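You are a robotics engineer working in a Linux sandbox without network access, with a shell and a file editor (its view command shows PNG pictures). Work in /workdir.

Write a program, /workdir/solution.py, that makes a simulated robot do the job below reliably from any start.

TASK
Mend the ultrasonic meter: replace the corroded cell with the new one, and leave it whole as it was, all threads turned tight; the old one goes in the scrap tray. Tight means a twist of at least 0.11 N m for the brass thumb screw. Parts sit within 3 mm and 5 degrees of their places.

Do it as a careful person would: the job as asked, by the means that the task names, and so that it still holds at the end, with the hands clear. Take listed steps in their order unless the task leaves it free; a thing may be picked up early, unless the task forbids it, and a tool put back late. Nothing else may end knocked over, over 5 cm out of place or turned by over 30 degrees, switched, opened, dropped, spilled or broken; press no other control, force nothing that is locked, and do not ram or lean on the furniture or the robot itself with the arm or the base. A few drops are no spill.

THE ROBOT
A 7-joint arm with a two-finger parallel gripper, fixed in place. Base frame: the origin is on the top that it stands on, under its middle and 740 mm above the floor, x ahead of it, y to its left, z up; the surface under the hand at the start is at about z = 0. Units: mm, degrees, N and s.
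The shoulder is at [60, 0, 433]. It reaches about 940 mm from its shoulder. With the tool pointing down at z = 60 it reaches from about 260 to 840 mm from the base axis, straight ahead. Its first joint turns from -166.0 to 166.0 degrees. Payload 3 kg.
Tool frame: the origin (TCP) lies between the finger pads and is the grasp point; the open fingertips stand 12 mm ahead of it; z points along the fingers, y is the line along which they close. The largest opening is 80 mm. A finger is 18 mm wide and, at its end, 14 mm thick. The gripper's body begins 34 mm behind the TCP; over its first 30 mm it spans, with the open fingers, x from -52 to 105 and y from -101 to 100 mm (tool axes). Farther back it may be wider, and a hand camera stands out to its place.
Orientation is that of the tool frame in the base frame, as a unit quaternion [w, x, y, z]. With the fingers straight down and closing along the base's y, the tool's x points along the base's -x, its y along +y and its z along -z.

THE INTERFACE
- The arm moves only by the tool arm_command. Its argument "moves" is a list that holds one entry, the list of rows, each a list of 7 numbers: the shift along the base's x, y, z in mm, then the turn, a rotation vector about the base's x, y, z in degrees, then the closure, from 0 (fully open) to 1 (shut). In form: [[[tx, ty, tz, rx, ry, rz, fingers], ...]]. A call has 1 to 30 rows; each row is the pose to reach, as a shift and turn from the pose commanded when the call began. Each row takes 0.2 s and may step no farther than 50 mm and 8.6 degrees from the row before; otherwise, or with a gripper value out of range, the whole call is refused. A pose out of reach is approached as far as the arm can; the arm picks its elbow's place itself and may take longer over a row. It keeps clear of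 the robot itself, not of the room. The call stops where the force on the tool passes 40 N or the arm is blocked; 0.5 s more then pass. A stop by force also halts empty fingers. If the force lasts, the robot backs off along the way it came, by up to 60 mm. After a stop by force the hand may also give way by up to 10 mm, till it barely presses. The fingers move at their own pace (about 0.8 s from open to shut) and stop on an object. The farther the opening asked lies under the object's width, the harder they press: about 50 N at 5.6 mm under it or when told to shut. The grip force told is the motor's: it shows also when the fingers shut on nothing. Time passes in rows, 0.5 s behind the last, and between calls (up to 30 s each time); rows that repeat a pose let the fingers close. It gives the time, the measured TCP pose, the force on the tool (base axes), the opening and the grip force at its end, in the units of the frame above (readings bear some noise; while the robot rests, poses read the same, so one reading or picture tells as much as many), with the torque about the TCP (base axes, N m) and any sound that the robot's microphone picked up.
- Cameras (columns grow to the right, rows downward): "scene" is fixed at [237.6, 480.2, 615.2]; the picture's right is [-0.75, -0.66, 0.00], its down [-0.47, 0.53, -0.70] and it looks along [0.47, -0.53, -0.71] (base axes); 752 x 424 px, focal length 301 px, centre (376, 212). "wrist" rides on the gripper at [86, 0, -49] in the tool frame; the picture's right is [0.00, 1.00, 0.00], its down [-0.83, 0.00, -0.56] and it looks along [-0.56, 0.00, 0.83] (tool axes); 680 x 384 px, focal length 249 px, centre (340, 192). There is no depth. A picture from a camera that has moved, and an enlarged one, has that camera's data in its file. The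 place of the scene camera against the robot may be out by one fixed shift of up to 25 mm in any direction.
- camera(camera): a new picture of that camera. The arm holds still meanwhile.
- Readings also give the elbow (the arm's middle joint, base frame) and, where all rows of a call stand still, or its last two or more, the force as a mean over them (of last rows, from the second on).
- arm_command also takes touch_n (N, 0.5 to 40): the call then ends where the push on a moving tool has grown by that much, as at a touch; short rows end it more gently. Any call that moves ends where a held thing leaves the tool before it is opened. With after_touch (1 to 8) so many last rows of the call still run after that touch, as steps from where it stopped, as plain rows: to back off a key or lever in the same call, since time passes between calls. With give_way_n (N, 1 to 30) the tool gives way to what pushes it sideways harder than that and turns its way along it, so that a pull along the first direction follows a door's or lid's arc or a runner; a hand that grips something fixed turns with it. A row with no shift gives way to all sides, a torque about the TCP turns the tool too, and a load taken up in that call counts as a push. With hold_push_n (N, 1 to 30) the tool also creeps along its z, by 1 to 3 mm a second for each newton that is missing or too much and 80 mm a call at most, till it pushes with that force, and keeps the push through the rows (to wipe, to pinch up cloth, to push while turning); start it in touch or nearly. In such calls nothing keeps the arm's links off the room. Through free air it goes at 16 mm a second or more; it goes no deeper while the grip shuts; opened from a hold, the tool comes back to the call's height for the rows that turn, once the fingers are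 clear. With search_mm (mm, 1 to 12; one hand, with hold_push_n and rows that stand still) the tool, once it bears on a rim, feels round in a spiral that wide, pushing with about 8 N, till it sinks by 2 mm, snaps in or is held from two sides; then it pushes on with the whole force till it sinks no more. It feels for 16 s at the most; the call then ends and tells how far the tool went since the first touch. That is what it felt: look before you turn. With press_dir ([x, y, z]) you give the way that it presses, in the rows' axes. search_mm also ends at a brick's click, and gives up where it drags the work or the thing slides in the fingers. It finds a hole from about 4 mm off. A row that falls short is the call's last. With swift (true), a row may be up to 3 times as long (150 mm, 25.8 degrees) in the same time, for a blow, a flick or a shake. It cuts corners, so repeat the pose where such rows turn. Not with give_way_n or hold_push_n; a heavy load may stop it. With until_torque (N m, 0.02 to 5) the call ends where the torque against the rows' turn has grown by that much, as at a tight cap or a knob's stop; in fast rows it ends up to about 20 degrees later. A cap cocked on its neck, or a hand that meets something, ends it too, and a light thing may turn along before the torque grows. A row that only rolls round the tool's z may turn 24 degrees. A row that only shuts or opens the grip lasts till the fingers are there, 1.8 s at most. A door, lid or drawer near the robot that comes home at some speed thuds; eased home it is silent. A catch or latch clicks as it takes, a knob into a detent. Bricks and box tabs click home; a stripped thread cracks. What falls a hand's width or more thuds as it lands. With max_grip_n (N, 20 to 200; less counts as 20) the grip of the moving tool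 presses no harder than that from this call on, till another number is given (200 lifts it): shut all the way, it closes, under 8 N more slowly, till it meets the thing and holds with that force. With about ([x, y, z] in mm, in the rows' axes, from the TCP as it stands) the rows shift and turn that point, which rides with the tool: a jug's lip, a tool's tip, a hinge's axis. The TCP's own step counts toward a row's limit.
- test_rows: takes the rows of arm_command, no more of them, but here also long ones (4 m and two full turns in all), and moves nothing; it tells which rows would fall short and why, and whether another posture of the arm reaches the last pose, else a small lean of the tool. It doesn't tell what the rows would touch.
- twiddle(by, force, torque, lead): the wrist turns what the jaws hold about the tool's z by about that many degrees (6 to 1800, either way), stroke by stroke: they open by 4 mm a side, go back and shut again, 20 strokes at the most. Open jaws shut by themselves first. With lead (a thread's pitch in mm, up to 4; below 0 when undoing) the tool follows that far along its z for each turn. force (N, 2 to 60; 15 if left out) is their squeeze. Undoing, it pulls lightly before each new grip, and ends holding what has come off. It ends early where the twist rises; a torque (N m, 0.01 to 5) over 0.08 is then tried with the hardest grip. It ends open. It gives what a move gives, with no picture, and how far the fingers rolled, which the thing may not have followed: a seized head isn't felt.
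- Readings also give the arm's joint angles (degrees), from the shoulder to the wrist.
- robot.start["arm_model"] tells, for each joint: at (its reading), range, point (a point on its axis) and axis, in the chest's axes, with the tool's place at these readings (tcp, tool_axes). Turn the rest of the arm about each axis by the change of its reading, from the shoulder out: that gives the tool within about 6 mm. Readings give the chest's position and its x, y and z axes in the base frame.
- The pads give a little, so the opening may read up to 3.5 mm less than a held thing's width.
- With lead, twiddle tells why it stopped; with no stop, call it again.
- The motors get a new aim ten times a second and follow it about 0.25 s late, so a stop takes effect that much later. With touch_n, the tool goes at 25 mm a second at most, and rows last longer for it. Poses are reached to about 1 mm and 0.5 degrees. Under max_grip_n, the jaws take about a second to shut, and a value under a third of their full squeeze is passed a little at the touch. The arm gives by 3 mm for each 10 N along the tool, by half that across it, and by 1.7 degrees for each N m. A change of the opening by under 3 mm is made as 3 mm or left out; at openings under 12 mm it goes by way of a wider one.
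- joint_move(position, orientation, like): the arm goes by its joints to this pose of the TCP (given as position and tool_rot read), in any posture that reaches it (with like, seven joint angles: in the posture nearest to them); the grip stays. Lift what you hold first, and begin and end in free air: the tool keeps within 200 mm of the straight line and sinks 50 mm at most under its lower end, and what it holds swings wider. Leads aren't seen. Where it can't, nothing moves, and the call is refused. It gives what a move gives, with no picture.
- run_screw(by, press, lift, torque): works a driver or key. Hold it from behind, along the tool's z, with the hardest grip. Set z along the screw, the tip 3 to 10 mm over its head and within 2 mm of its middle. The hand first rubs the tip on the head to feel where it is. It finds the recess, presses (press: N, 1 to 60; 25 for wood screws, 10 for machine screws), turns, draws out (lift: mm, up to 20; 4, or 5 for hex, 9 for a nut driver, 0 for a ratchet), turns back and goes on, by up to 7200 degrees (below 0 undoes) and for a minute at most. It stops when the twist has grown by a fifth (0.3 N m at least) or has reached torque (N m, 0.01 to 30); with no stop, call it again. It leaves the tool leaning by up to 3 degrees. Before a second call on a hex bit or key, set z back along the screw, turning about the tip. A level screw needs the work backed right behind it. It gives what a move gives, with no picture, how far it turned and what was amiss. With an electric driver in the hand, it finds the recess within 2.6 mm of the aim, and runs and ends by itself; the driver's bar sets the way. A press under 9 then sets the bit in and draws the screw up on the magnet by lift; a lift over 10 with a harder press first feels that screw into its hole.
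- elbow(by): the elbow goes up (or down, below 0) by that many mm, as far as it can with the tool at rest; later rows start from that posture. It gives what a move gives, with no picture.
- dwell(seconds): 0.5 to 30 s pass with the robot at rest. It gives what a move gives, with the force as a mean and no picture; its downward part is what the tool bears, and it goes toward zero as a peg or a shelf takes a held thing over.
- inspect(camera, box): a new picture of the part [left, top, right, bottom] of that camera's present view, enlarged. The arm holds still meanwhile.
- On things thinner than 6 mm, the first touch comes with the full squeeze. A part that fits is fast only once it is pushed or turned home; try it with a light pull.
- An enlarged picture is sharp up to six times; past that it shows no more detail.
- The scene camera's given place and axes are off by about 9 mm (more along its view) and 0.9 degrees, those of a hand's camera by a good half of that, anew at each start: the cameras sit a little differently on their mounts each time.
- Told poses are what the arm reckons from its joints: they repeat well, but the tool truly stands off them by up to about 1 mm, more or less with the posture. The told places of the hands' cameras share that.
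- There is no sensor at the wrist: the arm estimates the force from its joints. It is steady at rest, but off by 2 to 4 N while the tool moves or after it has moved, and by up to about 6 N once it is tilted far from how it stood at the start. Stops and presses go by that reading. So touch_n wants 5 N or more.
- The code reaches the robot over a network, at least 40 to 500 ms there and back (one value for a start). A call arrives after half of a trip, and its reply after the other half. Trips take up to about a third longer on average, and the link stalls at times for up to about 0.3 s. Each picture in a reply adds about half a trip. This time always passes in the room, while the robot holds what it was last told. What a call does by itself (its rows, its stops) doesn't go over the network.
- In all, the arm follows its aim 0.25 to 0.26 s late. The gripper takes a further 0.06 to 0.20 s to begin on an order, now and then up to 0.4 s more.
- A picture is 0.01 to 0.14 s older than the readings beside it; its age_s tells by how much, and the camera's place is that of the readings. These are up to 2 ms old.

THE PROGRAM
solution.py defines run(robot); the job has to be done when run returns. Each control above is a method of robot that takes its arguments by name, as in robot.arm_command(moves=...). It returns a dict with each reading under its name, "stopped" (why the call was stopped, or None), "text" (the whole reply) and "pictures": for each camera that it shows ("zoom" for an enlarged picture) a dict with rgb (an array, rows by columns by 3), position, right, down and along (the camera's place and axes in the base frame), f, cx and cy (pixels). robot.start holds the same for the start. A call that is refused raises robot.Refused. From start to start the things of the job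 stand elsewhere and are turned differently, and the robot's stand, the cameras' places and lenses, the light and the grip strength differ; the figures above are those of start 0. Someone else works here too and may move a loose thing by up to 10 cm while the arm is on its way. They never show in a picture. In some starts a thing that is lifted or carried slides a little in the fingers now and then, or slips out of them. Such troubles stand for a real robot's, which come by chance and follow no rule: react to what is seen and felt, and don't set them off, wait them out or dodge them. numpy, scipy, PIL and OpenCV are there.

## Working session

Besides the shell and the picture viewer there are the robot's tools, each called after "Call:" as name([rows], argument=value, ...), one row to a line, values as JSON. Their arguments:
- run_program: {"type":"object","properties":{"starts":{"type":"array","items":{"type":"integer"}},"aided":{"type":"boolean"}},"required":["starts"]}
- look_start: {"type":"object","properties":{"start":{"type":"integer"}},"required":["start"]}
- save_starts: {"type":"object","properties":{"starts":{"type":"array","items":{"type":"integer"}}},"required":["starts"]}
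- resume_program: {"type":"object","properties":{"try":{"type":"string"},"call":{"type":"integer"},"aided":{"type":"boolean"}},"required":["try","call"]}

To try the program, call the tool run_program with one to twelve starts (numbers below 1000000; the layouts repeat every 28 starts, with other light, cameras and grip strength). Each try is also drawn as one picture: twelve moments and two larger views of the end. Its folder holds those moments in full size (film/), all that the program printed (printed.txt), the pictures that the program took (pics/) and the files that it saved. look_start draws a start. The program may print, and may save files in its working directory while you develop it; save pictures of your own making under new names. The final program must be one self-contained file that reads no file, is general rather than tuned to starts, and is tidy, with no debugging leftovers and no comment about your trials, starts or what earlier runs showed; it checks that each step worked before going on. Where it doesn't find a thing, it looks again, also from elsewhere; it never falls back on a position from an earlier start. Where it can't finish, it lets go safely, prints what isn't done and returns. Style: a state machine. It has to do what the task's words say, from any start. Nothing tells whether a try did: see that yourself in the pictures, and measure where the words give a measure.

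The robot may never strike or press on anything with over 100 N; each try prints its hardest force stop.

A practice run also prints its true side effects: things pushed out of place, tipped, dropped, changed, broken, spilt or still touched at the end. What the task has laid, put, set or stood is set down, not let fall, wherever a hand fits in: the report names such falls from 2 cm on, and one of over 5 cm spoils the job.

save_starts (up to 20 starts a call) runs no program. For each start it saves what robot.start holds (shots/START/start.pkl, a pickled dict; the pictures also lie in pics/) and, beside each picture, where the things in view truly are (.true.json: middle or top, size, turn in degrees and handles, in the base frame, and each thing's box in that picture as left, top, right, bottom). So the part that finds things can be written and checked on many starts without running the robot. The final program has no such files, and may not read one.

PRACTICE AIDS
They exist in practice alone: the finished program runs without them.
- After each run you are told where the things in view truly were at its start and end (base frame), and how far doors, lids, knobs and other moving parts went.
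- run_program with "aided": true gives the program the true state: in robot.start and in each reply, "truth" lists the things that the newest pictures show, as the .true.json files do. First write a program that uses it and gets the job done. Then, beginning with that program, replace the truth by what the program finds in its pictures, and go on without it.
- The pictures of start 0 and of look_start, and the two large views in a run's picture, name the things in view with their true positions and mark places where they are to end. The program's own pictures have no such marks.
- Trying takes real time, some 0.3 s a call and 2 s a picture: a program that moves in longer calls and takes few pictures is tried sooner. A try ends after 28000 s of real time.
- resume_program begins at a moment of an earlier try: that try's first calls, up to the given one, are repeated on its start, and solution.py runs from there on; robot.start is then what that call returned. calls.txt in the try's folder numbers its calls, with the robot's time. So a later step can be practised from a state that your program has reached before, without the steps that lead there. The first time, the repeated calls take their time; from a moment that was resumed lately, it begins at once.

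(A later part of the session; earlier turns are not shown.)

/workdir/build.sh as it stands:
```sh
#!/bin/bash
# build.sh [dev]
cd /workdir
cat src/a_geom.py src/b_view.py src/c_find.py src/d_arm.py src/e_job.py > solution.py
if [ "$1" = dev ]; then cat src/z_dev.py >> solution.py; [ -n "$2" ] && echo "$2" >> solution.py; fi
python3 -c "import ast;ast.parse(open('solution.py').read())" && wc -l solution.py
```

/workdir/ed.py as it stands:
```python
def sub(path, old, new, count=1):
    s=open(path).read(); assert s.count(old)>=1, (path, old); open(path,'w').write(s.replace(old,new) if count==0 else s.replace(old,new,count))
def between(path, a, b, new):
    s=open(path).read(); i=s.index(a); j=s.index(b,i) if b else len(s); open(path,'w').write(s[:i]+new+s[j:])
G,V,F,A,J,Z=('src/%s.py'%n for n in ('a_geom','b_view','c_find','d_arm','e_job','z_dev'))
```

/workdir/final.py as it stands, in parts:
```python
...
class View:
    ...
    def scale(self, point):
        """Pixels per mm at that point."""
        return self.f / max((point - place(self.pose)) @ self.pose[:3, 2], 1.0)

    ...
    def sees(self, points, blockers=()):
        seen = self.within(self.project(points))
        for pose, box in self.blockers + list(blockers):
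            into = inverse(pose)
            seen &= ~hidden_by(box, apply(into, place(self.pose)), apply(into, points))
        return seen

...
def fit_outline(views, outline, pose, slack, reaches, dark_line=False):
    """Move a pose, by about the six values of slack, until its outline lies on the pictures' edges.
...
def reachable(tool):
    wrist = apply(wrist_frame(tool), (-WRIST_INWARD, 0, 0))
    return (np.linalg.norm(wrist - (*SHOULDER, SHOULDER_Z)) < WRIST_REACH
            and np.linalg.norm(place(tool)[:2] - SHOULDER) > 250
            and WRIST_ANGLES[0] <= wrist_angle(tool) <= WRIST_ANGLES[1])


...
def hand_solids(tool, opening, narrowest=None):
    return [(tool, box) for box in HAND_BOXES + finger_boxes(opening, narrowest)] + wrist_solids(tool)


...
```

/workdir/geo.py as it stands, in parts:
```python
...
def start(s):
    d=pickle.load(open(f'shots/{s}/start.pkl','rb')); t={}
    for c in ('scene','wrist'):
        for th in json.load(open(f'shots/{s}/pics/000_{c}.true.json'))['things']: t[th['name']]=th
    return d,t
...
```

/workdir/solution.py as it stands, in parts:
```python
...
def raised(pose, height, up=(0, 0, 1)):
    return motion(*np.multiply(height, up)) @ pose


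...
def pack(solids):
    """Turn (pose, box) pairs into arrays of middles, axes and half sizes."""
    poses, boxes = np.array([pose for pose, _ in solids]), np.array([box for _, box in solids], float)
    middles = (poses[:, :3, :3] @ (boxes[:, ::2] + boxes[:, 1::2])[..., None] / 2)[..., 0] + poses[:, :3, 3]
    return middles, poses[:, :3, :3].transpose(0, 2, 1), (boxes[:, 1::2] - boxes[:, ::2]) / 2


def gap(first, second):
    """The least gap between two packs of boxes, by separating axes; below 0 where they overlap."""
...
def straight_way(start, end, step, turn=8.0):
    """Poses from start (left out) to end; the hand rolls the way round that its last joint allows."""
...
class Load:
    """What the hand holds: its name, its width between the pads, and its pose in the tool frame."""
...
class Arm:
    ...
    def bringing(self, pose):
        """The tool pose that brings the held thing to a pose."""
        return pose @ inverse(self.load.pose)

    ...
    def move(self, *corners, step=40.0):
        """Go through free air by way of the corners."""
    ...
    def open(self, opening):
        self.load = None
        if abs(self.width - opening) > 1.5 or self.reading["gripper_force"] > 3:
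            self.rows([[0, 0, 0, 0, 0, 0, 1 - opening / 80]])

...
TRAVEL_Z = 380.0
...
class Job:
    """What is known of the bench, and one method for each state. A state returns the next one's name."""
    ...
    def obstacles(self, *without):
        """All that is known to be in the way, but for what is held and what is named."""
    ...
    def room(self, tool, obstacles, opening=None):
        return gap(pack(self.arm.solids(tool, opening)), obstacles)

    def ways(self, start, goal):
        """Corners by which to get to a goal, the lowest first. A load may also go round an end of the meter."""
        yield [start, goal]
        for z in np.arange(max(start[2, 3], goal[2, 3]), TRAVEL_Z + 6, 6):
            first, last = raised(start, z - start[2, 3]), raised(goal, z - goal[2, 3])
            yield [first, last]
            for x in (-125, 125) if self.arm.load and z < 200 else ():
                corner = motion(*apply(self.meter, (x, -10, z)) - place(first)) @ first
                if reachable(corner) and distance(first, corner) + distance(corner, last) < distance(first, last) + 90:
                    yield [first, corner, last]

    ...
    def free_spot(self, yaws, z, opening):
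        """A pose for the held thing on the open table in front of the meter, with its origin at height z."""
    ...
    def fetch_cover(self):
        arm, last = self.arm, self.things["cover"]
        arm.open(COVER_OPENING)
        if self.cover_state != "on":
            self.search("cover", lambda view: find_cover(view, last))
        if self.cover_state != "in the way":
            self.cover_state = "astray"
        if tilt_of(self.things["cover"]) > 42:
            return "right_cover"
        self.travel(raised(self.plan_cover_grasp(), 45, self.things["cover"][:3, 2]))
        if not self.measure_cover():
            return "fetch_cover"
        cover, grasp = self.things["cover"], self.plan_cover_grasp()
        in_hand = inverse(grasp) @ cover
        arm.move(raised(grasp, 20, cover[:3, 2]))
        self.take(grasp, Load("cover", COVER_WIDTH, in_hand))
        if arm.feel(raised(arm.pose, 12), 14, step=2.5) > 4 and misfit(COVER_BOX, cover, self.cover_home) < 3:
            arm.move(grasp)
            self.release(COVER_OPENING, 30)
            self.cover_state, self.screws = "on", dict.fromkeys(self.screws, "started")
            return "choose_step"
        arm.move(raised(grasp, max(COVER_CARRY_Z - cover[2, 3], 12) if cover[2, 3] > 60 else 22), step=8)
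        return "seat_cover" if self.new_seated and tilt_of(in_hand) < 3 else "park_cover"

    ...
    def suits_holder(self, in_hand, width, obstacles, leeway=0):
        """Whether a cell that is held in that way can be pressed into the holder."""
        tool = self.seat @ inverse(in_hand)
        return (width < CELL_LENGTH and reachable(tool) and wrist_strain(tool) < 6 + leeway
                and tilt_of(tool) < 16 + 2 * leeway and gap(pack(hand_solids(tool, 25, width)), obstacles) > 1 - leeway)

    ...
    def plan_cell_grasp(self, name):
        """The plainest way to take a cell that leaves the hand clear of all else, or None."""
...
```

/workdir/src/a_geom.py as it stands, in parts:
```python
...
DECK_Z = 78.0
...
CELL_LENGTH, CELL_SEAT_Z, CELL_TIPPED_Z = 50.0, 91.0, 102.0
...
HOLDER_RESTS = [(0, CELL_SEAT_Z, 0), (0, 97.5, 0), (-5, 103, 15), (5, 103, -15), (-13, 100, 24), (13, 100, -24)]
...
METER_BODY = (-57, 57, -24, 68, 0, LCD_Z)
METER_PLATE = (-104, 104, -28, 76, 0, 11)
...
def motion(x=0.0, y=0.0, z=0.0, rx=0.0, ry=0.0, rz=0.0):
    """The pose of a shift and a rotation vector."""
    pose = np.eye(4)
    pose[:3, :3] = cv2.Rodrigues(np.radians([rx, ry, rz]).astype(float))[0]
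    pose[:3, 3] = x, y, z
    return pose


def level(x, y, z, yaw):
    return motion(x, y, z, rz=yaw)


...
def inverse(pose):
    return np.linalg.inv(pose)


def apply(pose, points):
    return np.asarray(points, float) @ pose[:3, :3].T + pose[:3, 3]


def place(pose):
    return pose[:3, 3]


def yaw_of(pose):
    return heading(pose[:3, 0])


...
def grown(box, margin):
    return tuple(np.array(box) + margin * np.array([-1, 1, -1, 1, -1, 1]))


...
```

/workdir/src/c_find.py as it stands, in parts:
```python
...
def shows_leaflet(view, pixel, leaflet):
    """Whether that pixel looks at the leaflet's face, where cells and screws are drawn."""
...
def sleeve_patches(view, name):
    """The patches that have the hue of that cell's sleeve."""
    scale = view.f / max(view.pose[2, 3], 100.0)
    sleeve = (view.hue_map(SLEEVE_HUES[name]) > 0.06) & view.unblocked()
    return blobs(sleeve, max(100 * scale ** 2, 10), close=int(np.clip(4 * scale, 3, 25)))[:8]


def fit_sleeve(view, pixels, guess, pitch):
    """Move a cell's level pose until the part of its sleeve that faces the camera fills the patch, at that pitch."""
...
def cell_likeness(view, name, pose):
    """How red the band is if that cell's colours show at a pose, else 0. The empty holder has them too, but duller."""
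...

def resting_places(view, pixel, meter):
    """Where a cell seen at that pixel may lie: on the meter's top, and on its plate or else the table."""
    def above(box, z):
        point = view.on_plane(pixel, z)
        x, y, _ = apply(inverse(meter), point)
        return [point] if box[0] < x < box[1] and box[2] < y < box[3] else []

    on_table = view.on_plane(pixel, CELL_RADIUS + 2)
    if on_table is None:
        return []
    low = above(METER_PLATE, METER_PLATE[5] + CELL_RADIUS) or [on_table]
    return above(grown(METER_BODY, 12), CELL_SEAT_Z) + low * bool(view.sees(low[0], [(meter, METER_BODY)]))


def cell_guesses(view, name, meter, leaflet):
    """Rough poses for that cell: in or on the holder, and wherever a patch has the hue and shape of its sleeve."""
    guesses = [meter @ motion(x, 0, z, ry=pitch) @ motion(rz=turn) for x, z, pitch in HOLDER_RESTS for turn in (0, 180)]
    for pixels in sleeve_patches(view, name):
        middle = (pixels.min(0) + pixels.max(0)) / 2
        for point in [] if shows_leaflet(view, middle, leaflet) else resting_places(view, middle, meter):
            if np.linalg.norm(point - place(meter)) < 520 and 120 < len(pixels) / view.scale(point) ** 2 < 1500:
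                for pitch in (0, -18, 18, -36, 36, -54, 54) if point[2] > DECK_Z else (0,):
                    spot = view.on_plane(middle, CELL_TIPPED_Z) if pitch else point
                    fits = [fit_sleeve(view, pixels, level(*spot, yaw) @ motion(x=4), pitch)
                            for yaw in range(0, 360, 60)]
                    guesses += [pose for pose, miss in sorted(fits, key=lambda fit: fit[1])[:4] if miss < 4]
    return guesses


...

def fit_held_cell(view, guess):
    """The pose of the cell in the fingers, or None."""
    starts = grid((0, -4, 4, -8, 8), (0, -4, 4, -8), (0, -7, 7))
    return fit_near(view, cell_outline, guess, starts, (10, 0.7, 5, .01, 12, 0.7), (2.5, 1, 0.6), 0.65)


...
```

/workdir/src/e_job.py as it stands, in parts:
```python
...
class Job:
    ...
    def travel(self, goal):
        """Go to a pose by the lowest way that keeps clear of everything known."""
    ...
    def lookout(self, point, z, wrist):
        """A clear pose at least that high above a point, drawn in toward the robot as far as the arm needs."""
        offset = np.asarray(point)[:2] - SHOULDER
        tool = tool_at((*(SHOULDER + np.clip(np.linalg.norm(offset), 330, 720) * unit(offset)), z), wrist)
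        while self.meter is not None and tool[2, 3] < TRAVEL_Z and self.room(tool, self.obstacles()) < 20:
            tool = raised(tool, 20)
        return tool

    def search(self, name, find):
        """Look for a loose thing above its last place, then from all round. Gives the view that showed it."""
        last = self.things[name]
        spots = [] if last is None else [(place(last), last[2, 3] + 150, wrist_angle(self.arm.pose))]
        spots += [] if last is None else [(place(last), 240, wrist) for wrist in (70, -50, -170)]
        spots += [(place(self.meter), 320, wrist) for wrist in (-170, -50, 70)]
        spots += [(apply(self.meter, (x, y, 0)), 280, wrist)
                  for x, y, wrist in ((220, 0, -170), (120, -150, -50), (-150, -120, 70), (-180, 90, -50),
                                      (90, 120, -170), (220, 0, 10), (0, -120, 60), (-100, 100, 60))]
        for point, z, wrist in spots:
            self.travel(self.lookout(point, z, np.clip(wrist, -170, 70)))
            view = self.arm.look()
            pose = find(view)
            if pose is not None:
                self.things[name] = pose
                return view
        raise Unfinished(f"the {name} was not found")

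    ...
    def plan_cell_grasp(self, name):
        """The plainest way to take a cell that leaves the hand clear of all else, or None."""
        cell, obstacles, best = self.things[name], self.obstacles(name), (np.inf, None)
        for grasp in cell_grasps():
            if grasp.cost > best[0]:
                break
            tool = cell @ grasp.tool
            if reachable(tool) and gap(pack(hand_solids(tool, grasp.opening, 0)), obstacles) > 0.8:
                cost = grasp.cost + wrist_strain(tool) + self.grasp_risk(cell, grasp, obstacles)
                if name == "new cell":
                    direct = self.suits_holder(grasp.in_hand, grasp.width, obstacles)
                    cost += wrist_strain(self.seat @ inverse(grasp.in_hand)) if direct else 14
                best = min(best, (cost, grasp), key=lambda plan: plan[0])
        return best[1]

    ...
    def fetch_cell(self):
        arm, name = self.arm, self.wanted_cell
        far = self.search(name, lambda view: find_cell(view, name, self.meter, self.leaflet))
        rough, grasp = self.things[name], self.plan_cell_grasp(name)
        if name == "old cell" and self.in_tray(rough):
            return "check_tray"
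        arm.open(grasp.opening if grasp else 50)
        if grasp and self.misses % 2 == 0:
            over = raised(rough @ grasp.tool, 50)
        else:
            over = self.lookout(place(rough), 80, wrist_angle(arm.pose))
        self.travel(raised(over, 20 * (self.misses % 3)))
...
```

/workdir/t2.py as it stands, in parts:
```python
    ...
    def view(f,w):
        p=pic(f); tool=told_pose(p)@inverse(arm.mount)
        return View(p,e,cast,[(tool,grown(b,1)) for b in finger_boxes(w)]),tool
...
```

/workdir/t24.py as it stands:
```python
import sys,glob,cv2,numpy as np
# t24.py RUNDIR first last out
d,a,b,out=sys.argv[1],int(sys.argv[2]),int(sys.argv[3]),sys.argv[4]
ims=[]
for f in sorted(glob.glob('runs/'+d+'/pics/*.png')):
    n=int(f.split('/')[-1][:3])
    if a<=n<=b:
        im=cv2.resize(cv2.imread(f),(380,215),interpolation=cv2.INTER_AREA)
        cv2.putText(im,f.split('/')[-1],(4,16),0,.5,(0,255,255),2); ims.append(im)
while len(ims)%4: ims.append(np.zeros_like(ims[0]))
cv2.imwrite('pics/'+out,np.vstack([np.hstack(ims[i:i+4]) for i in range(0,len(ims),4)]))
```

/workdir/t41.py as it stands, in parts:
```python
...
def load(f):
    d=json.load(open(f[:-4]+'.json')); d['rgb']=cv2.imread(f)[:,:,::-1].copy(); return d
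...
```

```bash
cd /workdir; cat t47.out; pgrep -f t47.py; grep -h "DROP\|find_cell\|plan_cell" runs/108_start8043/log.txt | cut -c1-190 | tail -22
```

```text
073_start2010 143_wrist.png new cell ['FALSE[  -7. -150.   84.] -179 p0', 'FALSE[  -7. -150.   84.] -179 p0']
073_start2010 145_wrist.png new cell ['FALSE[  -6. -149.   79.] 178 p-3', 'FALSE[  -6. -149.   79.] 178 p-3']
073_start2010 147_wrist.png new cell ['miss', 'FALSE[ -10. -150.   89.] 179 p20']
073_start2011 158_wrist.png new cell ['ok [-1. -1.  3.] -0 p1', 'near[-2. -1.  7.] -0 p3']
074_start2015 185_wrist.png new cell ['ok [-2. -1.  2.] 0 p1', 'near[-4. -1.  8.] -0 p2']
079_start190 145_wrist.png new cell ['FALSE[   2. -147.   79.] -179 p0', 'FALSE[   2. -147.   79.] -179 p0']
('new cell', 'check_cell', 'ok ', 'ok ') 76
('new cell', 'fetch_cell', 'FAL', 'FAL') 3
('new cell', 'fetch_cell', 'mis', 'FAL') 1
('new cell', 'fetch_cell', 'mis', 'mis') 62
('new cell', 'fetch_cell', 'nea', 'nea') 4
('new cell', 'fetch_cell', 'ok ', 'nea') 2
('new cell', 'fetch_cell', 'ok ', 'ok ') 282
('new cell', 'survey', 'mis', 'mis') 78
('new cell', 'survey', 'nea', 'nea') 3
('new cell', 'survey', 'ok ', 'ok ') 159
('old cell', 'fetch_cell', 'mis', 'mis') 68
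('old cell', 'fetch_cell', 'nea', 'nea') 4
('old cell', 'fetch_cell', 'non', 'non') 71
('old cell', 'fetch_cell', 'ok ', 'ok ') 54
time [  1.52039242  10.70121069 118.12715769]
 460.3 find_cell None   TRUE new cell [-426.0, 1220.0, -729.0] y-27.0 t114
 471.7 find_cell None   TRUE new cell [-426.0, 1220.0, -729.0] y-27.0 t114
 487.4 find_cell None   TRUE new cell [-426.0, 1220.0, -729.0] y-27.0 t114
 495.1 find_cell None   TRUE new cell [-426.0, 1220.0, -729.0] y-27.0 t114
 509.1 find_cell (107.5 590.3 100.5 y-136.4 p6.8 r-0.1)   TRUE new cell [-426.0, 1220.0, -729.0] y-27.0 t114
 509.1 plan_cell_grasp (107.5 590.3 100.5 y-136.4 p6.8 r-0.1) cost 4.5 op 34 w 18 tool (107.9 590.7 105.0 y43.6 p-6.8 r-0.1)   TRUE new cell [-426.0, 1220.0, -729.0] y-27.0 t114
 518.5 find_cell None   TRUE new cell [-426.0, 1220.0, -729.0] y-27.0 t114
 529.2 find_cell None   TRUE new cell [-426.0, 1220.0, -729.0] y-27.0 t114
 545.1 find_cell None   TRUE new cell [-426.0, 1220.0, -729.0] y-27.0 t114
 552.5 find_cell None   TRUE new cell [-426.0, 1220.0, -729.0] y-27.0 t114
 565.4 find_cell None   TRUE new cell [-426.0, 1220.0, -729.0] y-27.0 t114
 576.2 find_cell None   TRUE new cell [-426.0, 1220.0, -729.0] y-27.0 t114
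 589.1 find_cell None   TRUE new cell [-426.0, 1220.0, -729.0] y-27.0 t114
 601.4 find_cell None   TRUE new cell [-426.0, 1220.0, -729.0] y-27.0 t114
 612.6 find_cell None   TRUE new cell [-426.0, 1220.0, -729.0] y-27.0 t114
 617.3 find_cell None   TRUE new cell [-426.0, 1220.0, -729.0] y-27.0 t114
 622.2 find_cell None   TRUE new cell [-426.0, 1220.0, -729.0] y-27.0 t114
 628.8 find_cell None   TRUE new cell [-426.0, 1220.0, -729.0] y-27.0 t114
 634.7 find_cell None   TRUE new cell [-426.0, 1220.0, -729.0] y-27.0 t114
 640.1 find_cell None   TRUE new cell [-426.0, 1220.0, -729.0] y-27.0 t114
 648.1 find_cell None   TRUE new cell [-426.0, 1220.0, -729.0] y-27.0 t114
 653.9 find_cell None   TRUE new cell [-426.0, 1220.0, -729.0] y-27.0 t114
```

```bash
cd /workdir && grep -h "plan_cell" runs/108_start80{28,35,41,39,36,40,33,16}/log.txt | awk '{print $1,$3,$4,$5,$6,$7,$9,$10,$11,$12,$13,$14}' | awk '$4>80' | head -40; python3 - <<'E'
from ed import *
between(F,'def cell_guesses','def fit_held_cell','''def cell_guesses(view, name, meter, leaflet, tipped):
    """Rough poses for that cell: in or on the holder, and wherever a patch has the hue and shape of its sleeve."""
    guesses = [meter @ motion(x, 0, z, ry=pitch) @ motion(rz=turn)
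               for x, z, pitch in HOLDER_RESTS if bool(pitch) == tipped for turn in (0, 180)]
    for pixels in sleeve_patches(view, name):
        middle = (pixels.min(0) + pixels.max(0)) / 2
        for point in [] if shows_leaflet(view, middle, leaflet) else resting_places(view, middle, meter, tipped):
            if np.linalg.norm(point - place(meter)) < 520 and 120 < len(pixels) / view.scale(point) ** 2 < 1500:
                for pitch in (-54, -36, -18, 18, 36, 54) if tipped else (0,):
                    fits = [fit_sleeve(view, pixels, level(*point, yaw) @ motion(x=4), pitch)
                            for yaw in range(0, 360, 60)]
                    guesses += [pose for pose, miss in sorted(fits, key=lambda fit: fit[1])[:4] if miss < 4]
    return guesses


def find_cell(view, name, meter, leaflet, hints=()):
    """The pose of a cell that lies level, or else tipped on the meter, with x toward its red end; or None.

    The hints are further poses to try.
    """
    fits = []
    for tipped, slack, reaches, least_share in ((False, (4, 4, 1, .01, 2, 8), (3, 1.5, 1), 0.55),
                                                (True, (4, 4, 2, .01, 6, 8), (5, 3, 3, 1.5, 1), 0.78)):
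        for guess in [*cell_guesses(view, name, meter, leaflet, tipped), *hints]:
            if view.sees(place(guess)):
                pose, share = fit_outline([view], cell_outline, guess, slack, reaches)
                likeness = cell_likeness(view, name, pose)
                if share > least_share and likeness:
                    fits.append((share, likeness - 0.08 * tipped, pose))
        if any(share > 0.78 or pose[2, 3] < DECK_Z for share, _, pose in fits):
            break
    return max(fits, key=lambda fit: fit[0] + fit[1], default=(0, 0, None))[2]


''')
sub(F,'def resting_places(view, pixel, meter):','def resting_places(view, pixel, meter, tipped):')
sub(F,'''"""Where a cell seen at that pixel may lie: on the meter's top, and on its plate or else the table."""''','''"""Where a cell seen at that pixel may lie: on the meter's top and, if level, on its plate or else the table."""''')
sub(F,'''    low = above(METER_PLATE''','''    if tipped:
        return above(grown(METER_BODY, 12), CELL_TIPPED_Z)
    low = above(METER_PLATE''')
sub(J,'''    def search(self, name, find):
        """Look for a loose thing above its last place, then from all round. Gives the view that showed it."""
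''','''    def search(self, name, find, skip=0):
        """Look for a loose thing above its last place, then from all round. Gives the view that showed it.

        With skip, the round begins that many viewpoints later.
        """
''')
sub(J,'''        for point, z, wrist in spots:
            self.travel(self.lookout(point, z, np.clip''','''        skip %= len(spots)
        for point, z, wrist in spots[skip:] + spots[:skip]:
            self.travel(self.lookout(point, z, np.clip''')
sub(J,'''        far = self.search(name, lambda view: find_cell(view, name, self.meter, self.leaflet))
''','''        far = self.search(name, lambda view: find_cell(view, name, self.meter, self.leaflet), 4 * (self.misses // 2))
''')
E
awk 'length>120' src/[a-e]*.py; OMP_NUM_THREADS=1 OPENBLAS_NUM_THREADS=1 timeout 570 python3 t47.py 107_start8028 107_start8035 108_start8028 108_start8035 108_start8041 108_start8043 073_start2011
```

```text
253.1 (542.8 241.1 94.3 y-127.3 p-1.3 none TRUE oded cell [543.0, 241.0,
283.2 (542.3 241.4 94.8 y-123.8 p-16.0 none TRUE oded cell [543.0, 241.0,
353.5 (542.8 240.8 93.3 y-127.6 p-2.5 cost 20.0 op 48 w 18
364.9 (541.8 241.5 95.3 y-124.7 p-14.5 cost 34.0 op 72 w 50
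471.1 (539.6 242.8 100.0 y179.7 p-0.6 cost 4.5 op 34 w 18
475.5 (540.5 242.8 97.5 y179.6 p-0.7 cost 4.5 op 34 w 18
249.0 (540.1 241.0 98.1 y179.6 p-1.3 cost 8.5 op 25 w 18
265.4 (540.3 241.3 96.2 y179.6 p-0.9 cost 5.5 op 25 w 18
328.6 (542.4 253.0 106.3 y-175.8 p33.7 cost 11.0 op 25 w 18
381.9 (537.0 218.5 91.0 y-175.7 p0.7 none TRUE new cell [538.0, 219.0,
406.4 (539.0 218.4 93.1 y-175.9 p1.9 none TRUE new cell [538.0, 219.0,
482.7 (538.2 218.6 92.8 y-175.3 p3.6 cost 6.0 op 34 w 18
495.6 (537.5 218.6 92.3 y-175.4 p3.9 cost 7.0 op 25 w 18
265.6 (439.9 291.5 98.6 y179.7 p-1.9 cost 7.0 op 25 w 18
277.9 (440.1 291.5 97.6 y179.7 p-1.5 cost 7.0 op 25 w 18
272.3 (498.2 212.4 99.7 y159.0 p-26.2 cost 11.0 op 25 w 18
293.9 (498.0 211.7 98.1 y159.3 p-27.4 cost 12.5 op 25 w 18
294.7 (540.4 191.8 99.6 y179.1 p-0.8 cost 5.5 op 25 w 18
310.2 (540.9 191.5 98.3 y179.3 p-0.6 cost 7.0 op 25 w 18
390.6 (536.5 192.5 106.2 y174.4 p-20.5 cost 5.5 op 25 w 18
401.1 (541.2 192.2 98.3 y175.1 p5.9 cost 7.0 op 25 w 18
287.8 (467.8 248.4 105.0 y-128.1 p-27.0 cost 6.0 op 34 w 18
304.5 (468.0 248.7 100.4 y-127.8 p-26.6 cost 18.0 op 34 w 18
370.4 (457.7 234.4 97.2 y-134.1 p2.4 cost 5.5 op 25 w 18
383.0 (457.8 234.9 98.4 y-134.1 p0.1 cost 5.5 op 25 w 18
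238.8 (541.4 242.8 97.9 y-180.0 p-4.5 cost 7.0 op 25 w 18
258.7 (541.1 242.5 97.2 y179.7 p-1.5 cost 7.0 op 25 w 18
325.6 (540.2 243.0 98.1 y-179.7 p2.0 cost 5.5 op 25 w 18
339.1 (540.0 242.7 97.2 y-179.8 p-0.7 cost 7.0 op 25 w 18
276.4 (518.0 -105.7 97.6 y130.6 p-0.9 cost 8.5 op 25 w 18
330.4 (517.3 -106.3 97.2 y137.2 p1.1 cost 9.5 op 25 w 18
411.1 (517.2 -106.2 97.6 y137.0 p1.0 cost 8.5 op 25 w 18
453.1 (522.2 -110.2 90.5 y100.7 p5.1 none TRUE oded cell [521.0, -105.0,
528.8 (514.9 -105.9 91.4 y140.0 p0.5 cost 12.5 op 25 w 18
568.8 (522.6 -110.4 90.6 y103.3 p3.7 none TRUE oded cell [521.0, -105.0,
642.4 (517.6 -106.2 98.1 y136.2 p0.6 cost 8.5 op 25 w 18
680.9 (522.4 -109.9 91.0 y101.5 p5.0 none TRUE oded cell [521.0, -105.0,
753.6 (517.6 -106.1 97.8 y134.5 p0.7 cost 8.5 op 25 w 18
777.0 (518.7 -101.9 90.5 y-62.1 p1.6 cost 11.0 op 25 w 18
855.2 (517.4 -105.3 97.1 y137.5 p2.2 cost 8.5 op 25 w 18
107_start8028 140_wrist.png old cell ['miss', 'near[0. 1. 4.] 0 p-24']
107_start8028 142_wrist.png old cell ['off[-14.  -2.  -2.] -1 p2', 'ok [1. 2. 3.] -1 p-22']
107_start8028 145_zoom.png old cell ['miss', 'ok [-0.  1.  0.] 1 p-23']
107_start8028 148_wrist.png old cell ['miss', 'ok [-2.  1.  3.] -0 p-19']
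107_start8028 152_wrist.png old cell ['miss', 'near[-0. -2.  5.] 2 p-18']
107_start8028 155_wrist.png old cell ['miss', 'ok [2. 1. 3.] 1 p-23']
107_start8028 157_wrist.png old cell ['near[-11.   0.  -2.] -0 p1', 'ok [2. 1. 3.] 0 p-21']
107_start8028 161_wrist.png old cell ['miss', 'ok [2. 1. 3.] 1 p-23']
107_start8028 167_wrist.png old cell ['miss', 'near[-0. -2.  5.] 2 p-19']
107_start8028 169_wrist.png old cell ['miss', 'ok [2. 1. 3.] 1 p-23']
107_start8028 172_wrist.png old cell ['miss', 'ok [1. 1. 3.] 0 p-22']
107_start8028 174_wrist.png old cell ['miss', 'near[ 0. -0.  5.] -1 p-24']
107_start8035 138_wrist.png old cell ['off[ -0.  -3. -13.] -0 p1', 'ok [-0. -0.  2.] 1 p-54']
107_start8035 142_zoom.png old cell ['miss', 'ok [-0. -1.  0.] 1 p-53']
107_start8035 144_wrist.png old cell ['off[  7.  -1. -13.] 32 p-4', 'off[  7.  -1. -13.] 32 p-4']
107_start8035 149_wrist.png old cell ['off[  7.  -1. -13.] 29 p-3', 'ok [0. 0. 0.] 2 p-52']
107_start8035 154_wrist.png old cell ['off[  6.  -1. -14.] 26 p-3', 'ok [-0. -0.  1.] 1 p-53']
107_start8035 157_zoom.png old cell ['miss', 'ok [ 0. -1.  0.] 2 p-52']
107_start8035 161_wrist.png old cell ['miss', 'ok [-0. -0.  0.] 1 p-52']
107_start8035 168_wrist.png new cell ['FALSE[153.  36.  80.] 71 p-1', 'FALSE[153.  36.  80.] 71 p-1']
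107_start8035 172_wrist.png old cell ['miss', 'ok [-0. -0.  0.] 2 p-52']
108_start8028 146_zoom.png old cell ['miss', 'ok [-2.  0.  2.] -2 p-13']
108_start8028 179_zoom.png old cell ['miss', 'ok [-1.  1.  1.] -1 p-14']
108_start8035 176_wrist.png new cell ['ok [ 0. -0.  0.] 0 p1', 'FALSE[ 4. 34. 14.] 0 p34']
108_start8035 196_zoom.png new cell ['miss', 'near[ 3. -0.  3.] 0 p4']
108_start8043 139_wrist.png old cell ['ok [-2. -1.  1.] -0 p1', 'near[1. 2. 9.] -0 p1']
108_start8043 224_wrist.png new cell ['FALSE[ 522. -627.  819.] -91 p-0', 'FALSE[ 530. -625.  834.] -108 p2']
108_start8043 237_wrist.png new cell ['miss', 'FALSE[ 534. -630.  830.] -109 p7']
('new cell', 'check_cell', 'ok ', 'ok ') 3
('new cell', 'fetch_cell', 'FAL', 'FAL') 2
('new cell', 'fetch_cell', 'mis', 'FAL') 1
('new cell', 'fetch_cell', 'mis', 'mis') 39
('new cell', 'fetch_cell', 'mis', 'nea') 1
('new cell', 'fetch_cell', 'nea', 'nea') 1
('new cell', 'fetch_cell', 'ok ', 'FAL') 1
('new cell', 'fetch_cell', 'ok ', 'ok ') 38
('new cell', 'survey', 'mis', 'mis') 6
('new cell', 'survey', 'ok ', 'ok ') 15
('old cell', 'fetch_cell', 'mis', 'mis') 26
('old cell', 'fetch_cell', 'mis', 'nea') 4
('old cell', 'fetch_cell', 'mis', 'ok ') 12
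('old cell', 'fetch_cell', 'nea', 'nea') 2
('old cell', 'fetch_cell', 'nea', 'ok ') 1
('old cell', 'fetch_cell', 'non', 'non') 20
('old cell', 'fetch_cell', 'off', 'off') 1
('old cell', 'fetch_cell', 'off', 'ok ') 4
('old cell', 'fetch_cell', 'ok ', 'nea') 1
('old cell', 'fetch_cell', 'ok ', 'ok ') 12
time [ 1.41502964  9.3996295  14.03440976]
```

```bash
cd /workdir && python3 - <<'E'
from ed import *
sub(J,'''        yield [start, goal]
        for z in np.arange(max(start[2, 3], goal[2, 3]), TRAVEL_Z + 6, 6):
''','''        yield [start, goal]
        lowest = max(start[2, 3], goal[2, 3])
        for z in np.arange(lowest, max(lowest, TRAVEL_Z) + 6, 6):
''')
sub(J,'''        arm.move(raised(grasp, 20, cover[:3, 2]))
''','''        self.travel(raised(grasp, 20, cover[:3, 2]))
''')
E
cat > t48.py <<'E'
# offline: paths actually commanded by travel() versus the obstacle model, for random goals
import glob,pickle,numpy as np,sys
import solution as S
rng=np.random.default_rng(0); worst=[]
class FakeArm(S.Arm):
    def __init__(s,pose): s._p=pose; s.aim=pose; s.load=None; s.w=58; s.path=[]
    pose=property(lambda s:s._p); width=property(lambda s:s.w)
    def follow(s,poses,**k):
        a=s._p
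        for p in poses: s.path+=S.straight_way(a,p,5,3); a=p
        s._p=s.aim=poses[-1]
for d in sorted(glob.glob('runs/10[123]_start*')):
    R=pickle.load(open(d+'/rec.pkl','rb')); j=S.Job.__new__(S.Job)
    j.meter,j.leaflet=R['meter'],R['leaflet']; j.things=dict(R['things']); j.things['cover']=j.meter@S.motion(y=57,z=S.LCD_Z); j.things['old cell']=None
    out=[]
    for k in range(int(sys.argv[1])):
        j.arm=FakeArm(np.eye(4)); j.things['new cell']=c=j.meter@S.level(rng.uniform(-220,220),rng.uniform(-150,120),9,rng.uniform(0,360))
        if S.gap(S.pack([(S.raised(c,2),S.CELL_BOX)]),j.obstacles('new cell'))<0: continue
        g=j.plan_cell_grasp('new cell')
        if g is None: continue
        j.arm=FakeArm(j.lookout(S.place(c),159,rng.uniform(-170,70))); j.arm.w=g.opening
        def leg(name,goal):
            j.arm.path=[]; j.travel(goal); o=j.obstacles(); m=min(j.room(p,o) for p in j.arm.path); out.append((round(m,1),name,round(j.room(goal,o),1),len(j.arm.path)))
        leg('over',S.raised(c@g.tool,50)); leg('28',S.raised(c@g.tool,28))
        j.arm=FakeArm(S.raised(c@g.tool,25)); j.arm.w=g.width; j.arm.load=S.Load('new cell',g.width,g.in_hand)
        if j.suits_holder(g.in_hand,g.width,j.obstacles(),1): leg('carry',j.arm.bringing(S.motion(*(-45*j.meter[:3,1]))@S.raised(j.seat,34)))
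        else: leg('lay',S.raised(j.arm.bringing(j.free_spot(range(-90,91,30),9.5,g.width+10)),20))
    print(d[5:],len(out),sorted(out)[:3],flush=True)
E
./build.sh; OMP_NUM_THREADS=1 timeout 570 python3 t48.py 14
```

```text
1784 solution.pyTraceback (most recent call last):
  File "/workdir/t48.py", line 19, in <module>
    g=j.plan_cell_grasp('new cell')
  File "/workdir/solution.py", line 1569, in plan_cell_grasp
    cost = grasp.cost + wrist_strain(tool) + self.grasp_risk(cell, grasp, obstacles)
                                             ~~~~~~~~~~~~~~~^^^^^^^^^^^^^^^^^^^^^^^^
  File "/workdir/solution.py", line 1557, in grasp_risk
    failures = sum(distance(tool, snag) < 7 and abs(tool[:3, 1] @ snag[:3, 1]) > 0.99 for snag in self.snags)
                                                                                                  ^^^^^^^^^^
AttributeError: 'Job' object has no attribute 'snags'
```

```bash
cd /workdir && sed -i "s/j=S.Job.__new__(S.Job)/j=S.Job.__new__(S.Job); j.snags=[]/" t48.py && OMP_NUM_THREADS=1 timeout 570 python3 t48.py 10
```

```text
101_start8008 18 [(1.9, 'carry', 19.3, 91), (2.2, '28', 2.8, 13), (2.2, 'carry', 19.3, 71)]Traceback (most recent call last):
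  File "/workdir/t48.py", line 27, in <module>
    else: leg('lay',S.raised(j.arm.bringing(j.free_spot(range(-90,91,30),9.5,g.width+10)),20))
                                            ~~~~~~~~~~~^^^^^^^^^^^^^^^^^^^^^^^^^^^^^^^^^
  File "/workdir/solution.py", line 1243, in free_spot
    if name in ("cover", self.wanted_cell) and name != load.name and pose is not None]
                         ^^^^^^^^^^^^^^^^
  File "/workdir/solution.py", line 1122, in wanted_cell
    return "new cell" if self.old_binned else "old cell"
                         ^^^^^^^^^^^^^^^
AttributeError: 'Job' object has no attribute 'old_binned'
```

```bash
cd /workdir && sed -i "s/j.snags=\[\]/j.snags=[]; j.old_binned=True/; s/m=min(j.room(p,o) for p in j.arm.path); out.append((round(m,1),name,round(j.room(goal,o),1),len(j.arm.path)))/rs=[j.room(p,o) for p in j.arm.path]; m=min(rs); out.append((round(m,1),name,'ends',round(rs[0],1),round(rs[-1],1),'at',int(np.argmin(rs)),len(rs)))/" t48.py && OMP_NUM_THREADS=1 timeout 570 python3 t48.py 12
```

```text
101_start8008 18 [(1.9, 'carry', 'ends', 1.9, 19.3, 'at', 0, 91), (2.2, '28', 'ends', 2.2, 2.8, 'at', 1, 13), (2.2, 'carry', 'ends', 2.4, 19.3, 'at', 6, 71)]
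101_start8009 27 [(2.0, '28', 'ends', 12.5, 2.0, 'at', 4, 7), (2.0, 'lay', 'ends', 2.0, 15.0, 'at', 2, 92), (3.8, '28', 'ends', 18.2, 3.8, 'at', 5, 7)]
101_start8010 24 [(8.5, '28', 'ends', 13.6, 8.5, 'at', 5, 7), (8.6, '28', 'ends', 10.4, 8.6, 'at', 2, 7), (9.6, 'carry', 'ends', 9.6, 19.3, 'at', 0, 107)]
101_start8011 21 [(1.5, '28', 'ends', 1.5, 1.5, 'at', 0, 11), (1.5, 'lay', 'ends', 1.5, 20.5, 'at', 0, 98), (1.5, 'over', 'ends', 34.7, 1.5, 'at', 23, 25)]
101_start8012 30 [(-0.8, 'lay', 'ends', 4.6, 20.5, 'at', 11, 166), (1.6, 'carry', 'ends', 1.6, 19.3, 'at', 0, 84), (3.2, '28', 'ends', 3.8, 3.2, 'at', 11, 13)]
101_start8013 24 [(-6.9, '28', 'ends', -1.6, -6.9, 'at', 28, 33), (-6.9, 'lay', 'ends', -6.9, 20.5, 'at', 0, 157), (-5.9, 'over', 'ends', 33.7, -5.9, 'at', 57, 58)]
101_start8014 18 [(-1.0, 'carry', 'ends', -1.0, 19.3, 'at', 0, 74), (4.1, '28', 'ends', 5.6, 4.1, 'at', 10, 11), (4.4, '28', 'ends', 24.0, 4.4, 'at', 6, 7)]
101_start8015 18 [(4.7, 'carry', 'ends', 4.7, 19.3, 'at', 0, 68), (5.5, '28', 'ends', 11.8, 5.5, 'at', 6, 7), (6.6, 'carry', 'ends', 6.6, 19.3, 'at', 0, 52)]
101_start8016 21 [(2.9, '28', 'ends', 13.9, 2.9, 'at', 5, 7), (2.9, 'carry', 'ends', 2.9, 20.8, 'at', 0, 33), (4.7, '28', 'ends', 19.5, 4.7, 'at', 6, 7)]
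101_start8017 21 [(2.0, 'lay', 'ends', 3.0, 20.0, 'at', 8, 100), (2.5, '28', 'ends', 10.9, 2.5, 'at', 5, 9), (2.5, 'lay', 'ends', 2.5, 20.0, 'at', 0, 100)]
101_start8018 24 [(6.7, '28', 'ends', 19.5, 6.7, 'at', 4, 7), (6.8, 'lay', 'ends', 6.8, 16.0, 'at', 0, 127), (7.6, '28', 'ends', 14.4, 7.6, 'at', 6, 7)]
101_start8019 21 [(-1.7, '28', 'ends', 9.8, -1.7, 'at', 5, 7), (-1.7, 'lay', 'ends', -1.7, 20.5, 'at', 0, 105), (3.7, 'lay', 'ends', 3.7, 15.0, 'at', 0, 86)]
102_start8020 18 [(9.6, '28', 'ends', 19.2, 9.6, 'at', 5, 7), (9.6, 'carry', 'ends', 9.6, 20.8, 'at', 0, 39), (11.5, '28', 'ends', 12.3, 11.5, 'at', 5, 7)]
102_start8021 12 [(8.5, '28', 'ends', 28.7, 8.5, 'at', 5, 7), (9.6, 'carry', 'ends', 9.6, 19.3, 'at', 0, 35), (10.5, '28', 'ends', 22.3, 10.5, 'at', 5, 7)]
102_start8022 15 [(5.9, '28', 'ends', 5.9, 5.9, 'at', 0, 11), (5.9, 'lay', 'ends', 5.9, 20.5, 'at', 0, 54), (5.9, 'over', 'ends', 37.6, 5.9, 'at', 43, 46)]
102_start8023 21 [(2.9, '28', 'ends', 16.0, 2.9, 'at', 6, 7), (4.0, '28', 'ends', 19.5, 4.0, 'at', 6, 7), (4.0, 'carry', 'ends', 4.0, 19.3, 'at', 0, 62)]
102_start8024 24 [(-0.3, 'carry', 'ends', -0.3, 19.3, 'at', 0, 76), (4.0, '28', 'ends', 19.5, 4.0, 'at', 5, 7), (4.0, 'lay', 'ends', 4.0, 20.0, 'at', 0, 39)]
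102_start8025 18 [(-0.2, 'carry', 'ends', -0.2, 19.3, 'at', 0, 73), (2.1, 'carry', 'ends', 2.1, 19.3, 'at', 0, 71), (6.5, '28', 'ends', 8.5, 6.5, 'at', 6, 7)]
102_start8026 27 [(6.6, '28', 'ends', 15.4, 6.6, 'at', 5, 7), (6.6, 'lay', 'ends', 6.6, 20.5, 'at', 0, 97), (8.8, '28', 'ends', 19.5, 8.8, 'at', 5, 7)]
102_start8027 24 [(2.5, '28', 'ends', 10.5, 2.5, 'at', 5, 7), (2.5, 'carry', 'ends', 2.5, 19.3, 'at', 0, 37), (8.4, 'carry', 'ends', 8.4, 19.3, 'at', 2, 65)]
102_start8028 15 [(4.9, '28', 'ends', 12.9, 4.9, 'at', 5, 7), (4.9, 'carry', 'ends', 4.9, 19.3, 'at', 0, 36), (11.5, '28', 'ends', 14.2, 11.5, 'at', 5, 7)]
102_start8029 18 [(5.8, '28', 'ends', 19.5, 5.8, 'at', 5, 7), (5.8, 'carry', 'ends', 5.8, 19.3, 'at', 0, 95), (11.5, '28', 'ends', 19.5, 11.5, 'at', 5, 7)]
102_start8030 27 [(4.8, 'lay', 'ends', 4.8, 17.0, 'at', 0, 83), (5.5, '28', 'ends', 13.4, 5.5, 'at', 6, 7), (5.5, '28', 'ends', 21.9, 5.5, 'at', 6, 7)]
102_start8031 15 [(-0.4, 'carry', 'ends', -0.4, 19.3, 'at', 0, 40), (3.2, '28', 'ends', 3.2, 3.2, 'at', 0, 19), (3.2, 'carry', 'ends', 3.2, 19.3, 'at', 0, 93)]
103_start8032 18 [(3.1, '28', 'ends', 11.1, 3.1, 'at', 5, 7), (3.1, 'carry', 'ends', 3.1, 19.3, 'at', 0, 55), (4.8, '28', 'ends', 8.9, 4.8, 'at', 3, 7)]
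103_start8033 27 [(5.4, 'lay', 'ends', 5.4, 15.0, 'at', 0, 127), (6.0, '28', 'ends', 14.4, 6.0, 'at', 5, 7), (6.0, 'carry', 'ends', 6.0, 19.3, 'at', 0, 70)]
103_start8034 27 [(5.6, '28', 'ends', 7.1, 5.6, 'at', 18, 19), (6.3, 'carry', 'ends', 6.3, 23.8, 'at', 0, 92), (7.1, 'over', 'ends', 33.7, 7.1, 'at', 62, 64)]
103_start8035 21 [(0.1, 'carry', 'ends', 0.1, 19.3, 'at', 0, 117), (5.0, 'carry', 'ends', 5.0, 19.3, 'at', 0, 83), (6.5, '28', 'ends', 6.5, 6.5, 'at', 0, 11)]
```

```bash
cd /workdir && python3 - <<'E'
from ed import *
sub(J,'''            if reachable(tool) and gap(pack(hand_solids(tool, grasp.opening, 0)), obstacles) > 0.8:
''','''            way_down = (hand_solids(raised(tool, z), grasp.opening, 0) for z in range(0, 100, 25))
            if reachable(tool) and all(gap(pack(hand), obstacles) > 0.8 for hand in way_down):
''')
E
./build.sh; OMP_NUM_THREADS=1 timeout 570 python3 t48.py 12 | cut -c1-130 | awk '{gsub(/[\[(,]/,"",$3); if ($3+0<1.0) print}'
```

```text
1785 solution.py
101_start8012 30 -0.8 'lay', 'ends', 4.6, 20.5, 'at', 11, 166), (1.6, 'carry', 'ends', 1.6, 19.3, 'at', 0, 84), (3.2, '28', 'en
101_start8013 24 0.4 'lay', 'ends', 0.9, 16.2, 'at', 10, 159), (0.7, 'carry', 'ends', 0.7, 19.3, 'at', 0, 67), (0.9, '28', 'end
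101_start8014 18 -1.0 'carry', 'ends', -1.0, 19.3, 'at', 0, 74), (4.1, '28', 'ends', 5.6, 4.1, 'at', 10, 11), (4.4, '28', 'ends
102_start8024 24 -0.3 'carry', 'ends', -0.3, 19.3, 'at', 0, 76), (4.0, '28', 'ends', 19.5, 4.0, 'at', 5, 7), (4.0, 'lay', 'ends
102_start8025 18 -0.2 'carry', 'ends', -0.2, 19.3, 'at', 0, 73), (2.1, 'carry', 'ends', 2.1, 19.3, 'at', 0, 71), (6.5, '28', 'e
102_start8031 15 -0.4 'carry', 'ends', -0.4, 19.3, 'at', 0, 40), (3.2, '28', 'ends', 3.2, 3.2, 'at', 0, 19), (3.2, 'carry', 'en
103_start8035 21 0.1 'carry', 'ends', 0.1, 19.3, 'at', 0, 117), (5.0, 'carry', 'ends', 5.0, 19.3, 'at', 0, 83), (6.5, '28', 'en
```

```bash
cd /workdir; grep -h "find_cell\|plan_cell\|leaflet\|!!" runs/106_start7/log.txt | cut -c1-200 | head -16; python3 t24.py 106_start7 155 175 x.png; python3 - <<'E'
import pickle,numpy as np,solution as S
R=pickle.load(open('runs/106_start7/rec.pkl','rb'));m=R['meter']
for k,p in [('leaflet',R['leaflet'])]+list(R['things'].items()): q=S.inverse(m)@p; print(k,np.round(S.place(q)),round(S.yaw_of(q)))
print(np.round(S.apply(S.inverse(m),(60,0,0))))
E
```

```text
  20.2 find_leaflet (160.3 433.0 0.0 y-131.5 p0.0 r0.0)   TRUE leaflet [232.0, 378.0, 133.0] y-131.0 t0
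  40.2 find_leaflet (159.7 436.7 -0.0 y-130.5 p0.0 r0.0)   TRUE leaflet [232.0, 378.0, 133.0] y-131.0 t0
  40.2 find_cell (111.0 456.7 10.4 y-146.9 p0.1 r0.0)   TRUE new cell [111.0, 457.0, 9.0] y-146.0 t0
 282.5 find_cell (111.4 456.0 10.9 y-146.5 p0.3 r0.0)   TRUE new cell [111.0, 457.0, 9.0] y-146.0 t0
 282.5 plan_cell_grasp (111.4 456.0 10.9 y-146.5 p0.3 r0.0) cost 47.0 op 80 w 50 tool (100.0 453.5 27.5 y123.5 p6.0 r-0.3)   TRUE new cell [111.0, 457.0, 9.0] y-146.0 t0
 300.8 find_cell (109.9 456.6 9.9 y-147.5 p1.9 r0.0)   TRUE new cell [111.0, 457.0, 9.0] y-146.0 t0
 300.8 plan_cell_grasp (110.5 456.2 9.0 y-146.4 p0.4 r0.0) cost 47.0 op 80 w 50 tool (99.0 453.7 25.6 y123.6 p6.0 r-0.4)   TRUE new cell [111.0, 457.0, 9.0] y-146.0 t0
       !! Blocked ('the fingers did not close on the new cell',) at ['fetch_cell:1605', 'take:1258']
 324.3 find_cell (151.0 466.6 11.0 y-145.7 p-0.8 r-0.0)   TRUE new cell [151.0, 467.0, 9.0] y-145.0 t7
 324.3 plan_cell_grasp (151.0 466.6 11.0 y-145.7 p-0.8 r-0.0) none   TRUE new cell [151.0, 467.0, 9.0] y-145.0 t7
 336.5 find_cell (150.6 466.3 10.3 y-144.7 p-0.7 r0.0)   TRUE new cell [151.0, 467.0, 9.0] y-145.0 t7
 336.5 plan_cell_grasp (150.7 466.4 10.6 y-144.9 p-0.3 r0.0) none   TRUE new cell [151.0, 467.0, 9.0] y-145.0 t7
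       !! Blocked ('the fingers find no room at the new cell',) at ['fetch_cell:1600']
 395.8 find_cell (150.4 466.0 10.2 y-145.0 p0.1 r-0.0)   TRUE new cell [151.0, 467.0, 9.0] y-145.0 t7
 395.8 plan_cell_grasp (150.4 466.0 10.2 y-145.0 p0.1 r-0.0) none   TRUE new cell [151.0, 467.0, 9.0] y-145.0 t7
 407.5 find_cell (150.4 466.1 9.7 y-144.8 p0.4 r-0.0)   TRUE new cell [151.0, 467.0, 9.0] y-145.0 t7
leaflet [ 68. 145.   0.] 4
cover [-140.  -81.   -1.] 1
old cell [-231.  121.   21.] -91
new cell [ 53. 118.   9.] -10
scrap tray [-231.  122.    0.] 180
[447. 384.   0.]
```

View /workdir/pics/x.png

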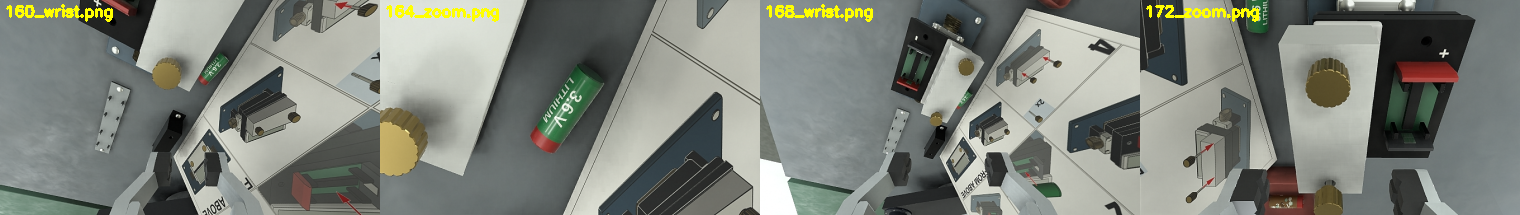

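```bash
cd /workdir && ./build.sh && awk 'length>120' solution.py; python3 -m pyflakes solution.py 2>&1 | head; grep -c "_log\|_EVENTS" solution.py; cp solution.py bak/cand_2200.py; mkdir -p bak/src_2200; cp src/*.py bak/src_2200; md5sum solution.py
```

```text
1785 solution.py
python3.13: No module named pyflakes
0
0457063e7f60029ae1d655676d29a595  solution.py
```

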